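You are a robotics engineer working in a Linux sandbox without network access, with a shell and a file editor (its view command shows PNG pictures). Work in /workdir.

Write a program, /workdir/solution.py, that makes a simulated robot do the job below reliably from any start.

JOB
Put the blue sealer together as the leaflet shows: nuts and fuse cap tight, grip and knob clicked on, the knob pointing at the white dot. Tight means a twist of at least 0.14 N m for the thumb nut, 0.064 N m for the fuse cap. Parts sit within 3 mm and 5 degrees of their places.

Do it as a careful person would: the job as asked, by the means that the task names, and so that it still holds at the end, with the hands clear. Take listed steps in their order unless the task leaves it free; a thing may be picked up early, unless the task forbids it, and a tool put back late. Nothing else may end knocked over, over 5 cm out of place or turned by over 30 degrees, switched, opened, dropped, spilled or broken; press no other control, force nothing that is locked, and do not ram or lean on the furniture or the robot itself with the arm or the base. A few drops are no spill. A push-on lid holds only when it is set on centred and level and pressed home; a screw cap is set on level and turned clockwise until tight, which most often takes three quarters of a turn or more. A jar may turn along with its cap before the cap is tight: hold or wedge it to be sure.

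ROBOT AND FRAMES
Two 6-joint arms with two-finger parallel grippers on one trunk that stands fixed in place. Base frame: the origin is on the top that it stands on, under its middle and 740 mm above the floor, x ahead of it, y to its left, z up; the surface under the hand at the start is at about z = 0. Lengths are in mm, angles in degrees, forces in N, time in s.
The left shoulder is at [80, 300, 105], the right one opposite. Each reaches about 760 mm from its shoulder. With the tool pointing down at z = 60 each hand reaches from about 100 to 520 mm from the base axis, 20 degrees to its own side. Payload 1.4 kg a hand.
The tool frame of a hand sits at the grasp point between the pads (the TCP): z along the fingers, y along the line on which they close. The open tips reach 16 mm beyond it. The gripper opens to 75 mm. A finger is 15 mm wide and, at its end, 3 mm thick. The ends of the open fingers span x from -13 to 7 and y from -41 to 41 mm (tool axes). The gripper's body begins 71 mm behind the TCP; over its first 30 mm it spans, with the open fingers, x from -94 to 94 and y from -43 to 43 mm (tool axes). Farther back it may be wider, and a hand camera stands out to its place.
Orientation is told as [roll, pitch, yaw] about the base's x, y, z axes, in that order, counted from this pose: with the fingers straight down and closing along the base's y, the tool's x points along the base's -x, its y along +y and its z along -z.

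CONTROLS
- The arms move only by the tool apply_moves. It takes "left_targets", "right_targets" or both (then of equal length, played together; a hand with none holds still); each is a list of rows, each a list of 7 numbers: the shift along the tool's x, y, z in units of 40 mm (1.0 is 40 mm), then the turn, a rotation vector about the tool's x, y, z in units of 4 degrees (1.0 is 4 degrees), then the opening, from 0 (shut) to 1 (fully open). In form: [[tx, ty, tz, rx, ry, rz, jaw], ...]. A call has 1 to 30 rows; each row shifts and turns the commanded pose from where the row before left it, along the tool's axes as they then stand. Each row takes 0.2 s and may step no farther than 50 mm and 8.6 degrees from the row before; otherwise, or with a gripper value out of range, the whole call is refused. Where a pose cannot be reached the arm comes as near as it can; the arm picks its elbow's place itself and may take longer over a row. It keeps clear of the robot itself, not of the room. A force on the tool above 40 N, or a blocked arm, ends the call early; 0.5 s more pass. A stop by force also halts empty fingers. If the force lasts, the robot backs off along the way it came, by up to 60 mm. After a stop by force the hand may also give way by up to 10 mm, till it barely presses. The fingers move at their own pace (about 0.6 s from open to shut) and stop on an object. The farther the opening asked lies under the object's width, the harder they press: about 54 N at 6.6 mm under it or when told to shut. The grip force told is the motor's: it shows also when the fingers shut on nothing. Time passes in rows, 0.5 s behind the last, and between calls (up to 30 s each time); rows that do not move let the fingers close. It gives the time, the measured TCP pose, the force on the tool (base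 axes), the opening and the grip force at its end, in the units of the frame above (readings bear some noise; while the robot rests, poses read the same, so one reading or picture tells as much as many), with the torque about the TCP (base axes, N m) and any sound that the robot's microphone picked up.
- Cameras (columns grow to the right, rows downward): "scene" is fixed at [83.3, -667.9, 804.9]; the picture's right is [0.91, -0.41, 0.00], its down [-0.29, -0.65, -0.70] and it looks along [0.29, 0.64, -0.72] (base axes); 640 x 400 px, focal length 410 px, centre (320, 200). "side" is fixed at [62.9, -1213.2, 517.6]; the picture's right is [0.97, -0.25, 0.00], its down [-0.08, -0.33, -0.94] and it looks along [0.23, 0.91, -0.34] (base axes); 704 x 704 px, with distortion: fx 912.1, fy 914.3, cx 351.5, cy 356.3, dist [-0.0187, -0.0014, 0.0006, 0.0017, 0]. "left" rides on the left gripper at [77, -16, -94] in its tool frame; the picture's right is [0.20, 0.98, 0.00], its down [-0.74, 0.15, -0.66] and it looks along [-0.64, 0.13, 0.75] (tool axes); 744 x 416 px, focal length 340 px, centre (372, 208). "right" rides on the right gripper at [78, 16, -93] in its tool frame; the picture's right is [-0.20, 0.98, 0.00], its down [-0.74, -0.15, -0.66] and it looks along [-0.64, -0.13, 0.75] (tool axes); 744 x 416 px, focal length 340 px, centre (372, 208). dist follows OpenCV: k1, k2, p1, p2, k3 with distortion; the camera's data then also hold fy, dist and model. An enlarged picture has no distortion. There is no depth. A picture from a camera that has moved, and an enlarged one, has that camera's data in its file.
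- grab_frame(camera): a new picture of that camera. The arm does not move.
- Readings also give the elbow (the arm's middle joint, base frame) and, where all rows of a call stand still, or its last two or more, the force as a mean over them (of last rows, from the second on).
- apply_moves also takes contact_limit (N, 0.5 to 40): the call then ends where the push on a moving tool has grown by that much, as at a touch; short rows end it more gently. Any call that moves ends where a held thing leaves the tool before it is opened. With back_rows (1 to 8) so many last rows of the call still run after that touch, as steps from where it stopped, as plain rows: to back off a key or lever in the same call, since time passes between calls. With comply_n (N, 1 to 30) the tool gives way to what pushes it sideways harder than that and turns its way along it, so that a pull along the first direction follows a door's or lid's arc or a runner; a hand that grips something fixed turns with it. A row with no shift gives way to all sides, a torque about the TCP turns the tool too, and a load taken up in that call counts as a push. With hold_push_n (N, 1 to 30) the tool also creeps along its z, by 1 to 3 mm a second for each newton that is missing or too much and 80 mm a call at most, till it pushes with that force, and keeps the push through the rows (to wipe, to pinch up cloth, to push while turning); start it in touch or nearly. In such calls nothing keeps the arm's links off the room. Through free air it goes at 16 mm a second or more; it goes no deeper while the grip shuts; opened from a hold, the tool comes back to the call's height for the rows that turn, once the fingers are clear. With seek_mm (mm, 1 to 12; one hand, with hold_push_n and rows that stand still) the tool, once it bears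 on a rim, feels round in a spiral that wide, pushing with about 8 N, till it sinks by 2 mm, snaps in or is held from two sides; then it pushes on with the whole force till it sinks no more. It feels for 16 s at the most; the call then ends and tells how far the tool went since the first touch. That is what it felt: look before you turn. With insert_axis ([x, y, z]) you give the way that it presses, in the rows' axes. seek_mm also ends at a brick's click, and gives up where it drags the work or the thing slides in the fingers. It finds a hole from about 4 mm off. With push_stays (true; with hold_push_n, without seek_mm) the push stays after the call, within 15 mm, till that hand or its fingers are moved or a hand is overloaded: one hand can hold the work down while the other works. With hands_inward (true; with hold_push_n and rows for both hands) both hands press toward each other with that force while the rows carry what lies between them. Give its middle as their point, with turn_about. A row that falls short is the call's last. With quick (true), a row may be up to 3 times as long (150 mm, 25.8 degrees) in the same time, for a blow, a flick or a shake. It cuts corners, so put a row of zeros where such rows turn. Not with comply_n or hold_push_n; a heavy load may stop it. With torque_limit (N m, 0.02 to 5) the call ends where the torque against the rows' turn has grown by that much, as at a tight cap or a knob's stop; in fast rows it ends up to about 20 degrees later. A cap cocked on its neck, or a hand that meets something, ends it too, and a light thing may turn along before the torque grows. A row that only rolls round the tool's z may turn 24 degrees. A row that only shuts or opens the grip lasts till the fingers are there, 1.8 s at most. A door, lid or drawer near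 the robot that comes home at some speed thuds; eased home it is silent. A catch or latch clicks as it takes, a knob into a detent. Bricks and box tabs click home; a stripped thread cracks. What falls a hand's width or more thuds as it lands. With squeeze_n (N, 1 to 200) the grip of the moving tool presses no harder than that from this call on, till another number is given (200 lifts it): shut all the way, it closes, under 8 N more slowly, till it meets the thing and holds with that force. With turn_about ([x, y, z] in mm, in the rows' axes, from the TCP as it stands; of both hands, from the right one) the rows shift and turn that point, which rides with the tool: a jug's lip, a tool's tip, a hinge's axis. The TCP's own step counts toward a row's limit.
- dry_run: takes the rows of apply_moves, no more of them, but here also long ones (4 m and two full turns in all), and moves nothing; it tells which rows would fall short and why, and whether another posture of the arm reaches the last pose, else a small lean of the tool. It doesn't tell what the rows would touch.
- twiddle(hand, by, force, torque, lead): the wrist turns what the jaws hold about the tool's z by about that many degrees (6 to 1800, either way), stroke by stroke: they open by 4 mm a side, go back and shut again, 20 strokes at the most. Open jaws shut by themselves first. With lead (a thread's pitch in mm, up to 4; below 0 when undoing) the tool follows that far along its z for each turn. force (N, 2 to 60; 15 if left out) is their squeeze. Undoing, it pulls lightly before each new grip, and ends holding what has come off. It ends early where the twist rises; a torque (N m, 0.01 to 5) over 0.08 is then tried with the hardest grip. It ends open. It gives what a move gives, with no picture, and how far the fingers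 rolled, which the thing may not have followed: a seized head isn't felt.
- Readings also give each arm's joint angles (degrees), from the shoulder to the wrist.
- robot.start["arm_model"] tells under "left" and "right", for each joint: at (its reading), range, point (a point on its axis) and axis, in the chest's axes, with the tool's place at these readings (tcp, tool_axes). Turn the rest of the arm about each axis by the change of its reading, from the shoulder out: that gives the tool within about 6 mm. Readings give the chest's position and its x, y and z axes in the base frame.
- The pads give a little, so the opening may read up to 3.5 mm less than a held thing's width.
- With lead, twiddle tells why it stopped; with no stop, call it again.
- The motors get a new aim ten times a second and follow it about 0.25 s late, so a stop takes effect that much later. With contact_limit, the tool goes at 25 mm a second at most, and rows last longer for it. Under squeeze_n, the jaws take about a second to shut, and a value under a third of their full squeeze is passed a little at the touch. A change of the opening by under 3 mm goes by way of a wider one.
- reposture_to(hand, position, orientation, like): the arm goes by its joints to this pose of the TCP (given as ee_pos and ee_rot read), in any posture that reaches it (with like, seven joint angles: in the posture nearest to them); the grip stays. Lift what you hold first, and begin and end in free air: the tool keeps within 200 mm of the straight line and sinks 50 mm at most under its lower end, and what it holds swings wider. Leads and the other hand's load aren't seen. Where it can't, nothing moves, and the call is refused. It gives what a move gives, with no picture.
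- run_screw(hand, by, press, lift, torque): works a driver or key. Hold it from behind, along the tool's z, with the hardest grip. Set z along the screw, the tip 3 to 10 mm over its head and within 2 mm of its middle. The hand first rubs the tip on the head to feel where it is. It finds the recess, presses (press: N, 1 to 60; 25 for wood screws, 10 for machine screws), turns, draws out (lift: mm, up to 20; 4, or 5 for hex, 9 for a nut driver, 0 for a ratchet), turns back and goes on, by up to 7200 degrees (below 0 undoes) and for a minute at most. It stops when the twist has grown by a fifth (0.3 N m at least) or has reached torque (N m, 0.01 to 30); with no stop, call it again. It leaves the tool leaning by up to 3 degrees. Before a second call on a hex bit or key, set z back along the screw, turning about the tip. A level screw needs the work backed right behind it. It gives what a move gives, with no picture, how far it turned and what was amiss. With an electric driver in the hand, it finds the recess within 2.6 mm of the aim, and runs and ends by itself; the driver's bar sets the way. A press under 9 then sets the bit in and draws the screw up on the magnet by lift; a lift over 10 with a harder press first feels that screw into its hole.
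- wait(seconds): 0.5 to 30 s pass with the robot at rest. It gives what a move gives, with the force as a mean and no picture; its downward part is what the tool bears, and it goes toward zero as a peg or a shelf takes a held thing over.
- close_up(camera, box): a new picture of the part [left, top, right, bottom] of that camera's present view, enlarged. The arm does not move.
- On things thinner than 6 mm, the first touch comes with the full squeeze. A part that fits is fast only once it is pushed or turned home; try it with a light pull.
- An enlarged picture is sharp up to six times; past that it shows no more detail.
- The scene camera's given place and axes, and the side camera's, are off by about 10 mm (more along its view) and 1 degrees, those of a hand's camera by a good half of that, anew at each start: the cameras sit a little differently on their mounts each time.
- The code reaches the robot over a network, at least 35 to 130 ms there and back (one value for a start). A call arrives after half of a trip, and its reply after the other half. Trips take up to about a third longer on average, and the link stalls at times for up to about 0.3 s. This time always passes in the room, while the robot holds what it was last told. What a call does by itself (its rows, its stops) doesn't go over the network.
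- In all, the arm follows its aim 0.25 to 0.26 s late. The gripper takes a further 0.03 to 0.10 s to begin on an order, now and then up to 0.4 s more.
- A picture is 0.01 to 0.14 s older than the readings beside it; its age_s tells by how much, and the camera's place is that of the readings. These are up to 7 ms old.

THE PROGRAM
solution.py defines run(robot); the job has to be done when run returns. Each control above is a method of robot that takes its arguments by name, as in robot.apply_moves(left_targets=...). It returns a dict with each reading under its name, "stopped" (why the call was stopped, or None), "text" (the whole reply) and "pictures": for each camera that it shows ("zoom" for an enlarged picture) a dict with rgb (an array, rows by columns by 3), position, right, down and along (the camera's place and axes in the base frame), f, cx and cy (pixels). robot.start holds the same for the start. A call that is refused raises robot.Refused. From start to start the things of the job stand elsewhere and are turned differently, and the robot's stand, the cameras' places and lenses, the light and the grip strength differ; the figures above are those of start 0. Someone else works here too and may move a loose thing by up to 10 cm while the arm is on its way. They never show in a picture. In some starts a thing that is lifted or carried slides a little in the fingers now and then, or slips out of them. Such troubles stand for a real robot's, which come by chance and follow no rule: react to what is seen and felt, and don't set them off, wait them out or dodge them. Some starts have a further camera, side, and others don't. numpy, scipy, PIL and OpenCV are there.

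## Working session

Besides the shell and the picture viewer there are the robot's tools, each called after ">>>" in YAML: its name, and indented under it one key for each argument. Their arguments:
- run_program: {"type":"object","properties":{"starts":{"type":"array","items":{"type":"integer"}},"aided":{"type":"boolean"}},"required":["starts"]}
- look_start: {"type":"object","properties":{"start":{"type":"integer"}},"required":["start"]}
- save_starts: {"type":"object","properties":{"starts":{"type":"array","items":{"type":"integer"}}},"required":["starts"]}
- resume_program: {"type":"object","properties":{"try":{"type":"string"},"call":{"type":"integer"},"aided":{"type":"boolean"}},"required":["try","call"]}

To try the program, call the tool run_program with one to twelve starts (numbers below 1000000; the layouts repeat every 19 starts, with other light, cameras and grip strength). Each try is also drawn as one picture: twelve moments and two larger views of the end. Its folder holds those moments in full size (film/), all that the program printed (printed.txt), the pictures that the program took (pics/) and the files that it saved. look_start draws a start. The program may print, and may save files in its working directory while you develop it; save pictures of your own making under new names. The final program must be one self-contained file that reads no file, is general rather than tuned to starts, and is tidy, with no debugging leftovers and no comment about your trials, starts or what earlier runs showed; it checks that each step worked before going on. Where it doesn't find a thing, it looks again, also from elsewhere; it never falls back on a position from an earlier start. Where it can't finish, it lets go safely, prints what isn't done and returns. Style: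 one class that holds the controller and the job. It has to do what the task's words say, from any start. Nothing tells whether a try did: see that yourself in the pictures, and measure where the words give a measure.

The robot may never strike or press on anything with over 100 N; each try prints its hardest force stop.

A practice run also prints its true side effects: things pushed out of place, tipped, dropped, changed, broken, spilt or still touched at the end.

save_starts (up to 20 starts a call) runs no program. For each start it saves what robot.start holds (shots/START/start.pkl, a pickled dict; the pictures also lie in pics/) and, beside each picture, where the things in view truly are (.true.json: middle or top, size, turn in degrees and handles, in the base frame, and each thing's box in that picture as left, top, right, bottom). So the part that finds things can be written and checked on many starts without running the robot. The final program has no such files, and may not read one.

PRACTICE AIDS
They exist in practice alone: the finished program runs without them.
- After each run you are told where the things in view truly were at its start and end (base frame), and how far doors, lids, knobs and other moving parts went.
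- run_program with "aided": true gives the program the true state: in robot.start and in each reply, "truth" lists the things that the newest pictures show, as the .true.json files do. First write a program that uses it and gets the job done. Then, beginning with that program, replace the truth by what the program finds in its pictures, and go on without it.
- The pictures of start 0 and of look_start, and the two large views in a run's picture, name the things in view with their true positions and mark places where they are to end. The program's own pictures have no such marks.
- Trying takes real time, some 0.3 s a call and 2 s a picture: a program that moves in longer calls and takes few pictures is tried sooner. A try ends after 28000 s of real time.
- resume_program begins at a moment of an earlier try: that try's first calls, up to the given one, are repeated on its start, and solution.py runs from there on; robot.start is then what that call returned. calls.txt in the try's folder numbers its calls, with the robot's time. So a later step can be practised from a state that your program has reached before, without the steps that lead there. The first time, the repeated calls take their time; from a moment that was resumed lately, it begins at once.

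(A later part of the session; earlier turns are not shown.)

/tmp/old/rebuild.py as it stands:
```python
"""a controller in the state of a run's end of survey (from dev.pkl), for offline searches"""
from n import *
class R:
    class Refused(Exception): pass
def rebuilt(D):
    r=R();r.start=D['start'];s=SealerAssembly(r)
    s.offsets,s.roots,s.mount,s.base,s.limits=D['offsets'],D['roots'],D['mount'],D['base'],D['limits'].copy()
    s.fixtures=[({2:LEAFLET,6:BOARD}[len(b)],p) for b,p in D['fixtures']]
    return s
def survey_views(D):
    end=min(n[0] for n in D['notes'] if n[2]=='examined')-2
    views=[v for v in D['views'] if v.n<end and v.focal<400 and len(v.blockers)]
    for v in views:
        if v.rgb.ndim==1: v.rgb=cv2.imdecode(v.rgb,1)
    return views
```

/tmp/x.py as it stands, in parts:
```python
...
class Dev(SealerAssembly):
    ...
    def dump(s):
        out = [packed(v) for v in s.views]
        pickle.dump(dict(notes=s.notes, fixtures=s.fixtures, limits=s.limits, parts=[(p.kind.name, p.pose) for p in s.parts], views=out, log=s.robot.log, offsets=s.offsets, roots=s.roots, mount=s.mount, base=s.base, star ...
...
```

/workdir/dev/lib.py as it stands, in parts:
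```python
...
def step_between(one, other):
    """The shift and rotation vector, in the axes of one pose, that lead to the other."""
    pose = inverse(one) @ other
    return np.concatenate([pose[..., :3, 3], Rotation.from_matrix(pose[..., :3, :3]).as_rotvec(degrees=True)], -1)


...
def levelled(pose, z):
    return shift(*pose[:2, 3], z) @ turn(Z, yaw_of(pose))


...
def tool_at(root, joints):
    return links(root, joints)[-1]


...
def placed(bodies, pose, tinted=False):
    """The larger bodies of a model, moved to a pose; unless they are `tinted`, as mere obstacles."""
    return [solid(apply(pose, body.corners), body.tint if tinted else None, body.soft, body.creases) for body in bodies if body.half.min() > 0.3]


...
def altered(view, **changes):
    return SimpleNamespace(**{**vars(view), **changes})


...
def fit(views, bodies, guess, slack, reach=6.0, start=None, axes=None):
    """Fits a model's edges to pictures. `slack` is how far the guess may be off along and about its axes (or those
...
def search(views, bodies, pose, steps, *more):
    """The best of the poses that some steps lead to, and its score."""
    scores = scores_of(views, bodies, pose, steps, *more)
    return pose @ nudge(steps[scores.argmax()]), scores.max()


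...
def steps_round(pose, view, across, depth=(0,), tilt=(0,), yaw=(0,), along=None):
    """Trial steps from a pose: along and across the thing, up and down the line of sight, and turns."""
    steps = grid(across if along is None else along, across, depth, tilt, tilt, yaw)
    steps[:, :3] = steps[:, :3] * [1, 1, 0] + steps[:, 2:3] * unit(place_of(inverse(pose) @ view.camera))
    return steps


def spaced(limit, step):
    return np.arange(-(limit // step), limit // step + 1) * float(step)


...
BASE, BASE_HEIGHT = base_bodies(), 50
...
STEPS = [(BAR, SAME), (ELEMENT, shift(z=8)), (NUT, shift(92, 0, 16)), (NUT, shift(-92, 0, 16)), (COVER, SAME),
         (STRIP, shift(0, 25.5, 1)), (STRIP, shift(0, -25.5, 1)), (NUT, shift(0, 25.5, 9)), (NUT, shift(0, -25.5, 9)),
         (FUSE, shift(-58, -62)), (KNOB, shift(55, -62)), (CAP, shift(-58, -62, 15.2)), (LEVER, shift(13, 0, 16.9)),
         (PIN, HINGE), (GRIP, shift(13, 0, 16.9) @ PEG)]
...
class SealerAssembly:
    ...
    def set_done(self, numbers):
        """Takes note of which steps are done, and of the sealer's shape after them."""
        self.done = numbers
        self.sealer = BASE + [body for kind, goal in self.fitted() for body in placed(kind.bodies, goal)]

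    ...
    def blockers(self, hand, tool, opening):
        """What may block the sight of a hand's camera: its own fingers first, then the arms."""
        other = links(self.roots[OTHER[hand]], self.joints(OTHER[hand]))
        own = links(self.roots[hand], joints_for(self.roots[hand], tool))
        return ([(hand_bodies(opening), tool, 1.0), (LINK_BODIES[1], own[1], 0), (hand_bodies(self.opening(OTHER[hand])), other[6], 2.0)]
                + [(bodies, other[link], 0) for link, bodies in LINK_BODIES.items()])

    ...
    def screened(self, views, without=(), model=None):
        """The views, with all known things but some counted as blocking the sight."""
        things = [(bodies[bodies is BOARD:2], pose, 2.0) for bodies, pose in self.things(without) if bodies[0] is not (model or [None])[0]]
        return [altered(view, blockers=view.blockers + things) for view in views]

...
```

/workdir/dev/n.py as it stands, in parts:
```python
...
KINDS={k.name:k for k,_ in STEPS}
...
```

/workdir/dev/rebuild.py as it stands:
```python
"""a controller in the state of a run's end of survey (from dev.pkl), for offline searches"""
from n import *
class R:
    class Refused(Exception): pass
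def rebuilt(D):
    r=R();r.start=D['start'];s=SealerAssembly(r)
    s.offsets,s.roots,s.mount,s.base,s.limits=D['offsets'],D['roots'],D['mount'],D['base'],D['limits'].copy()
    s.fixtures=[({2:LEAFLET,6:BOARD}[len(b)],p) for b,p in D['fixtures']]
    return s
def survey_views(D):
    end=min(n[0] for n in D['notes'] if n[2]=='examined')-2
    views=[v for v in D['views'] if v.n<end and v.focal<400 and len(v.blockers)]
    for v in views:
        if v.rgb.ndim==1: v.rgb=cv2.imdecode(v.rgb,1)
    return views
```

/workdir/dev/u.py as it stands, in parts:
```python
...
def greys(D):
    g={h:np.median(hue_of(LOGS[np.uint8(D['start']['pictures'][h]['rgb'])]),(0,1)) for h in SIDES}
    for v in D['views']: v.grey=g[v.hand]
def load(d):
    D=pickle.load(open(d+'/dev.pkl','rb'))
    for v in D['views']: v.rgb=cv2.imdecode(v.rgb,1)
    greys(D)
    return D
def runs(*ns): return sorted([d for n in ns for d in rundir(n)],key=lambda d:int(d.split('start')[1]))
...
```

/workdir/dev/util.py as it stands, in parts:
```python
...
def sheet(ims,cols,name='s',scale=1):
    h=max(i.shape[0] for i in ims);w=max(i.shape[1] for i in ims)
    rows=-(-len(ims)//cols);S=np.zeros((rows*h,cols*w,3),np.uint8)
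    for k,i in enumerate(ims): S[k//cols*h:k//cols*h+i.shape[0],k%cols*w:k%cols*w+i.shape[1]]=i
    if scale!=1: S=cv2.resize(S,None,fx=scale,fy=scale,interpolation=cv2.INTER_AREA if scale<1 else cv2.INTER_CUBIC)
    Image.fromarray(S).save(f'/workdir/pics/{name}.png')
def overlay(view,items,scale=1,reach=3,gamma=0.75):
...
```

```bash
cd /workdir/dev; export OMP_NUM_THREADS=1; cat > z8.py <<'E'
from rebuild import *
import pickle
L=[]
for d in runs(28):
    D=pickle.load(open(d+'/dev.pkl','rb'));greys(D);V={v.n:v for v in D['views']};s=rebuilt(D)
    done=0;N=D['notes'];main=None
    for i,n in enumerate(N):
        done+=n[2]=='done'
        if n[2]=='base' and len(n)>5:
            second=N[i-1][2]=='base' and N[i-1][0]==n[0]-2 and V[n[5]].hand!=V[N[i-1][5]].hand
            if n[3]<0.80 and main is not None:
                s.set_done(list(range(done)));s.base=main;vs=[]
                ld=[m for m in N[i+1:i+3] if m[2]=='load']
                for v in (V[n[5]],V[n[5]+1]):
                    tool=tool_at(s.roots[v.hand],v.read+s.offsets[v.hand])
                    vs.append(altered(v,camera=tool@s.mount[v.hand],blockers=v.blockers[:7]+[(KINDS[m[3]].bodies,m[7],2.0) for m in ld[:1]]))
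                L.append((sno(d),n[0],n[3],done,main,n[6],s.screened(vs,(),BASE),second))
            if not second: main=n[6]
pickle.dump(L,open('/tmp/lowbase.pkl','wb'));print(len(L))
E
python z8.py; cat > z9.py <<'E'
from rebuild import *
import pickle
L=pickle.load(open('/tmp/lowbase.pkl','rb'))
slack=(12, 12, 5, 0.8, 0.8, 3);ims=[]
for st,n,sc,done,prev,pose0,seen,second in L:
    seen=[altered(v,rgb=cv2.imdecode(v.rgb,1)) for v in seen]
    sealer=BASE+[b for k,g in STEPS[:done] for b in placed(k.bodies,g)];guess=levelled(prev,BASE_HEIGHT);out=[];P=[]
    for mode in range(4):
        if mode==0: pose=search(seen[:1],sealer,prev,steps_round(prev,seen[0],spaced(12,1),spaced(4,4),yaw=spaced(3,1.5)),1.5)[0]
        elif mode==1: pose=search(seen,sealer,P[0],steps_round(P[0],seen[0],spaced(8,1),spaced(12,4),yaw=spaced(3,1)),1.5)[0]
        elif mode==2: pose=search(seen[:1],sealer,guess,steps_round(guess,seen[0],spaced(20,2),spaced(15,5),yaw=spaced(7.5,1.5)),2.5)[0]
        else:
            pose=search(seen[:1],sealer,guess,steps_round(guess,seen[0],spaced(21,3),spaced(16,8),spaced(2,2),yaw=spaced(8,2)),4)[0]
            pose=search(seen[:1],sealer,pose,steps_round(pose,seen[0],spaced(3,1),spaced(6,3),spaced(1,1),yaw=spaced(1.5,.75)),1.5)[0]
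        pose=fit(seen[:1],sealer,guess,slack,6,pose)[0]
        pose,score=fit(seen,sealer,guess,slack,5,pose);out.append(score);P.append(pose)
    b=int(np.argmax(out))
    if out[b]>out[0]+0.04 or out[b]<0.7: print(st,n,int(second),round(sc,2),np.round(out,2).tolist(),step_between(P[0],P[b]))
    if out[b]<0.7 and len(ims)<9: ims.append(overlay(seen[0],[(sealer,P[b])]))
sheet(ims,3,'s',0.62)
E
python z9.py
```

```text
100
57 832 0 0.49 [0.4, 0.41, 0.41, 0.41] [-0.  -0.  -0.1 -0.  -0.  -0. ]
58 578 1 0.62 [0.61, 0.63, 0.62, 0.62] [ 0. -0.  0.  0. -0.  0.]
58 585 1 0.65 [0.65, 0.65, 0.64, 0.65] [ 0. -0.  0.  0.  0.  0.]
58 590 1 0.65 [0.65, 0.66, 0.66, 0.66] [ 0.  0. -0.  0. -0. -0.]
58 597 1 0.66 [0.66, 0.66, 0.65, 0.66] [-0.  0.  0. -0.  0. -0.]
58 1184 0 0.58 [0.5, 0.5, 0.5, 0.5] [ 0. -0.  0.  0. -0. -0.]
60 671 0 0.61 [0.64, 0.64, 0.64, 0.64] [-0. -0.  0.  0. -0.  0.]
60 679 0 0.63 [0.64, 0.64, 0.64, 0.64] [0. 0. 0. 0. 0. 0.]
60 687 0 0.62 [0.62, 0.62, 0.62, 0.62] [ 0. -0.  0.  0. -0.  0.]
60 692 0 0.62 [0.62, 0.62, 0.62, 0.62] [ 0.  -0.  -0.1 -0.  -0.   0. ]
60 697 0 0.62 [0.64, 0.64, 0.64, 0.64] [ 0.  0.  0. -0. -0. -0.]
60 712 0 0.52 [0.48, 0.48, 0.48, 0.48] [ 0.   0.   0.1  0.   0.  -0. ]
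63 1687 0 0.66 [0.51, 0.72, 0.51, 0.51] [ 4.2 -5.1  3.7 -0.5  0.4 -1.5]
63 1693 0 0.54 [0.54, 0.54, 0.54, 0.54] [-0. -0.  0. -0. -0. -0.]
63 1743 0 0.68 [0.66, 0.66, 0.66, 0.66] [ 0.  0. -0.  0.  0.  0.]
64 751 0 0.68 [0.69, 0.69, 0.7, 0.69] [-0.1 -0.  -0.   0.  -0.   0. ]
64 929 0 0.67 [0.68, 0.68, 0.68, 0.68] [-0.1  0.   0.1  0.  -0.   0. ]
64 1366 0 0.77 [0.66, 0.67, 0.78, 0.67] [ 0.1 -0.3 -0.6  0.1 -0.2  0.1]
64 1546 1 0.59 [0.58, 0.87, 0.56, 0.87] [-2.5 -1.1 -2.6 -2.   0.3  2.4]
68 568 1 0.68 [0.67, 0.67, 0.67, 0.67] [ 0.  0.  0. -0.  0. -0.]
68 743 0 0.67 [0.65, 0.84, 0.7, 0.85] [ 1.1 -0.7 -2.6 -0.6 -0.5  0.2]
68 772 0 0.75 [0.64, 0.64, 0.64, 0.64] [ 0.  0. -0.  0.  0. -0.]
69 1471 1 0.2 [0.19, 0.21, 0.21, 0.19] [ -8.7 -23.4   4.   -0.2   0.5   8.8]
71 964 0 0.6 [0.62, 0.6, 0.61, 0.61] [-0. -0.  0. -0. -0.  0.]
71 971 0 0.55 [0.55, 0.78, 0.56, 0.55] [-0.5 -1.7  0.2 -1.   0.2  1.2]
71 981 0 0.56 [0.56, 0.6, 0.56, 0.56] [-4.7  3.4 -4.8  0.3  1.2  2.7]
73 665 0 0.68 [0.69, 0.69, 0.69, 0.69] [ 0.  0. -0. -0.  0.  0.]
73 1475 0 0.61 [0.55, 0.55, 0.44, 0.41] [-0.  0.  0. -0. -0.  0.]
73 1736 0 0.72 [0.67, 0.66, 0.67, 0.67] [-0.  0.  0.  0.  0.  0.]
73 1742 0 0.71 [0.69, 0.7, 0.7, 0.7] [-0.  0.  0.  0.  0.  0.]
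75 1253 0 0.77 [0.67, 0.67, 0.67, 0.67] [-0.1  0.   0.  -0.  -0.  -0. ]
85 1298 0 0.68 [0.68, 0.68, 0.68, 0.68] [ 0.  0.  0.  0. -0. -0.]
```

View /workdir/pics/s.png

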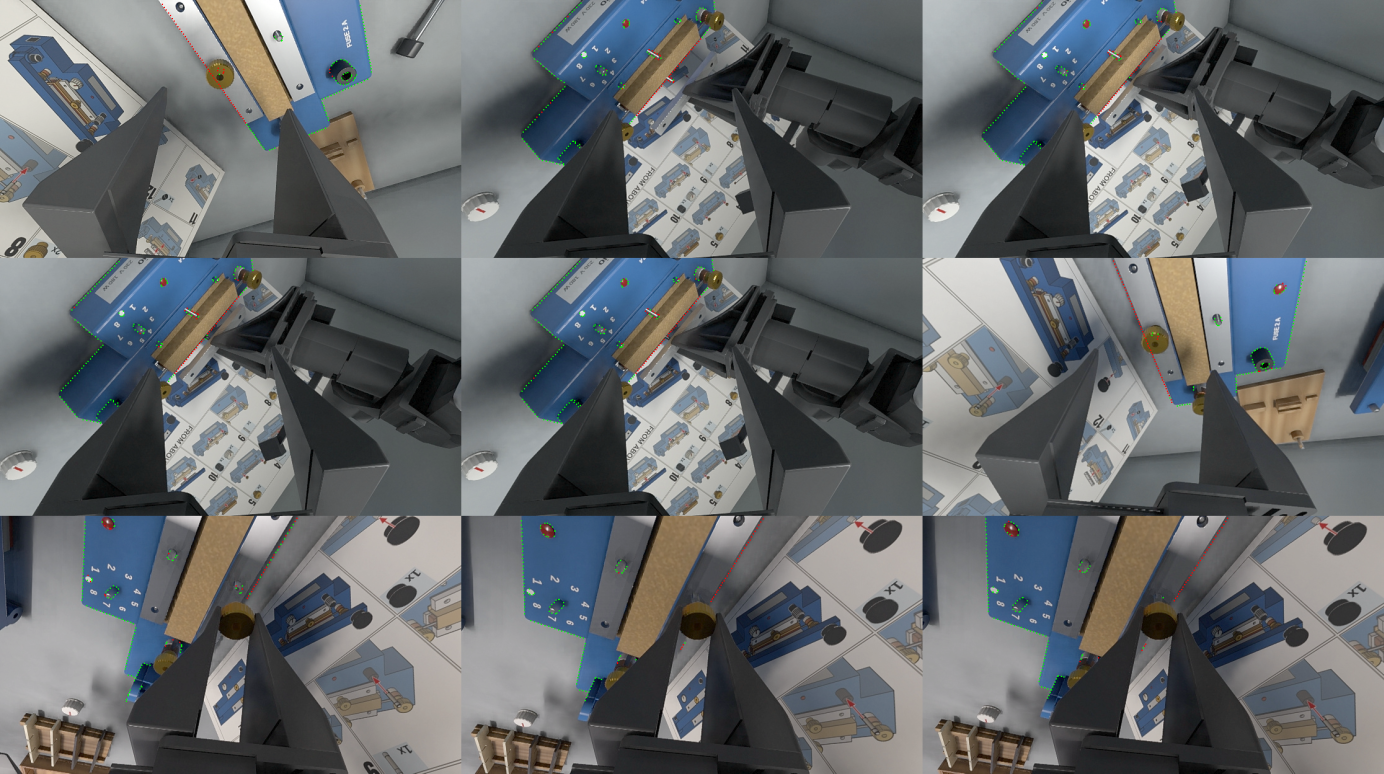

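```bash
cd /workdir/dev; export OMP_NUM_THREADS=1; python - <<'E'
import pickle,numpy as np
np.set_printoptions(precision=1,suppress=True)
R=pickle.load(open('/tmp/grips.pkl','rb'))
t=np.array([x[6] for x in R if x[6] is not None]);print(len(t),np.percentile(t,[1,10,50,90,95,99]))
for x in R:
    if x[6] is not None and x[6]>4.2 and x[3]!='clamp strip': print(*x[:4],'w',x[4],x[5],'tab',round(x[6],1),'F',x[8],'ld',round(x[9],1),'reach',round(x[10]),round(x[11],2))
for k in sorted({x[3] for x in R}):
    z=np.array([x[5][2] for x in R if x[3]==k and x[0]==28]);l=np.array([x[9] for x in R if x[3]==k and x[0]==28]);print(k,len(z),'short',np.percentile(z,[0,10,50,90]),'ld',np.nanpercentile(l,[0,10,50,90,100]),'missed',sum(x[4]<1 for x in R if x[3]==k and x[0]==28))
E
cat ed.py; sed -n 1,25p ../src/a_geometry.py; grep -n "note" ../src/f_plan.py ../src/a_geometry.py ../src/b_vision.py
```

```text
227 [-2.8 -1.9 -0.1  2.4  3.3  6.3]
25 16 204 palm grip w 38.0 [ 0.8 -1.  -0.1] tab 4.5 F 6.7 ld nan reach 318 0.94
clamp strip 40 short [-3.8 -3.  -0.2  1.2] ld [-4.3 -1.9 -0.8  1.4  4.5] missed 10
fuse 14 short [-0.2  0.3  1.6  2.6] ld [-7.1 -2.  -1.2  1.6  6.4] missed 1
fuse cap 14 short [-0.7 -0.1  0.3  1.4] ld [-3.6 -2.8 -2.  -0.5  0.6] missed 0
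heating element 12 short [-2.1 -1.9  0.3  0.8] ld [-1.6 -0.9  0.5  1.2  1.5] missed 0
hinge pin 21 short [-1.3 -0.6  0.3  0.8] ld [-3.  -2.3 -0.5  0.2  2. ] missed 0
insulating bar 16 short [-1.  -0.3  0.6  1.1] ld [-4.7 -3.1 -1.6 -0.3  2. ] missed 1
palm grip 21 short [-4.9 -0.1  0.5  1.3] ld [-2.3 -2.1 -1.6 -0.4  0. ] missed 1
pressure arm 19 short [-0.8 -0.5  0.4  1.3] ld [-3.8 -1.  -0.1  1.3  4.2] missed 0
strip cover 13 short [-6.3 -3.7 -0.3  0.6] ld [-1.5 -0.4  0.3  1.6  8.9] missed 0
thumb nut 49 short [-2.  -0.5  0.5  1.5] ld [-4.4 -2.7 -1.5 -0.2  1.3] missed 0
timer knob 12 short [-0.4 -0.2  0.5  1.1] ld [-3.4 -2.8 -1.1 -0.1  0.9] missed 0
def edit(name,*pairs):
    p='/workdir/src/'+name;s=open(p).read()
    for a,b in pairs:
        assert s.count(a)==1,(name,a[:70],s.count(a))
        s=s.replace(a,b)
    open(p,'w').write(s)
def between(name,a,b):
    s=open('/workdir/src/'+name).read();i=s.index(a);return s[i:s.index(b,i+1)] if b else s[i:]
"""Puts the blue sealer together with two arms.

Every thing is modelled as a few convex bodies whose edges are fitted to the hand cameras' pictures.
The fingers calibrate the cameras' mounts and the sealer's base calibrates the arms. Each part is then
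found, picked, measured in the hand, set in its place and checked, in the order of the leaflet.
Lengths are in mm and angles in degrees; a pose is a 4 x 4 matrix.
"""
from contextlib import suppress
from dataclasses import dataclass
from functools import partial
from types import SimpleNamespace

import cv2
import numpy as np
from scipy import fft
from scipy.linalg import block_diag
from scipy.optimize import least_squares
from scipy.spatial import ConvexHull
from scipy.spatial.distance import cdist
from scipy.spatial.transform import Rotation

# ---------------------------------------------------------------- geometry

X, Y, Z = range(3)
SAME = np.eye(4)
```

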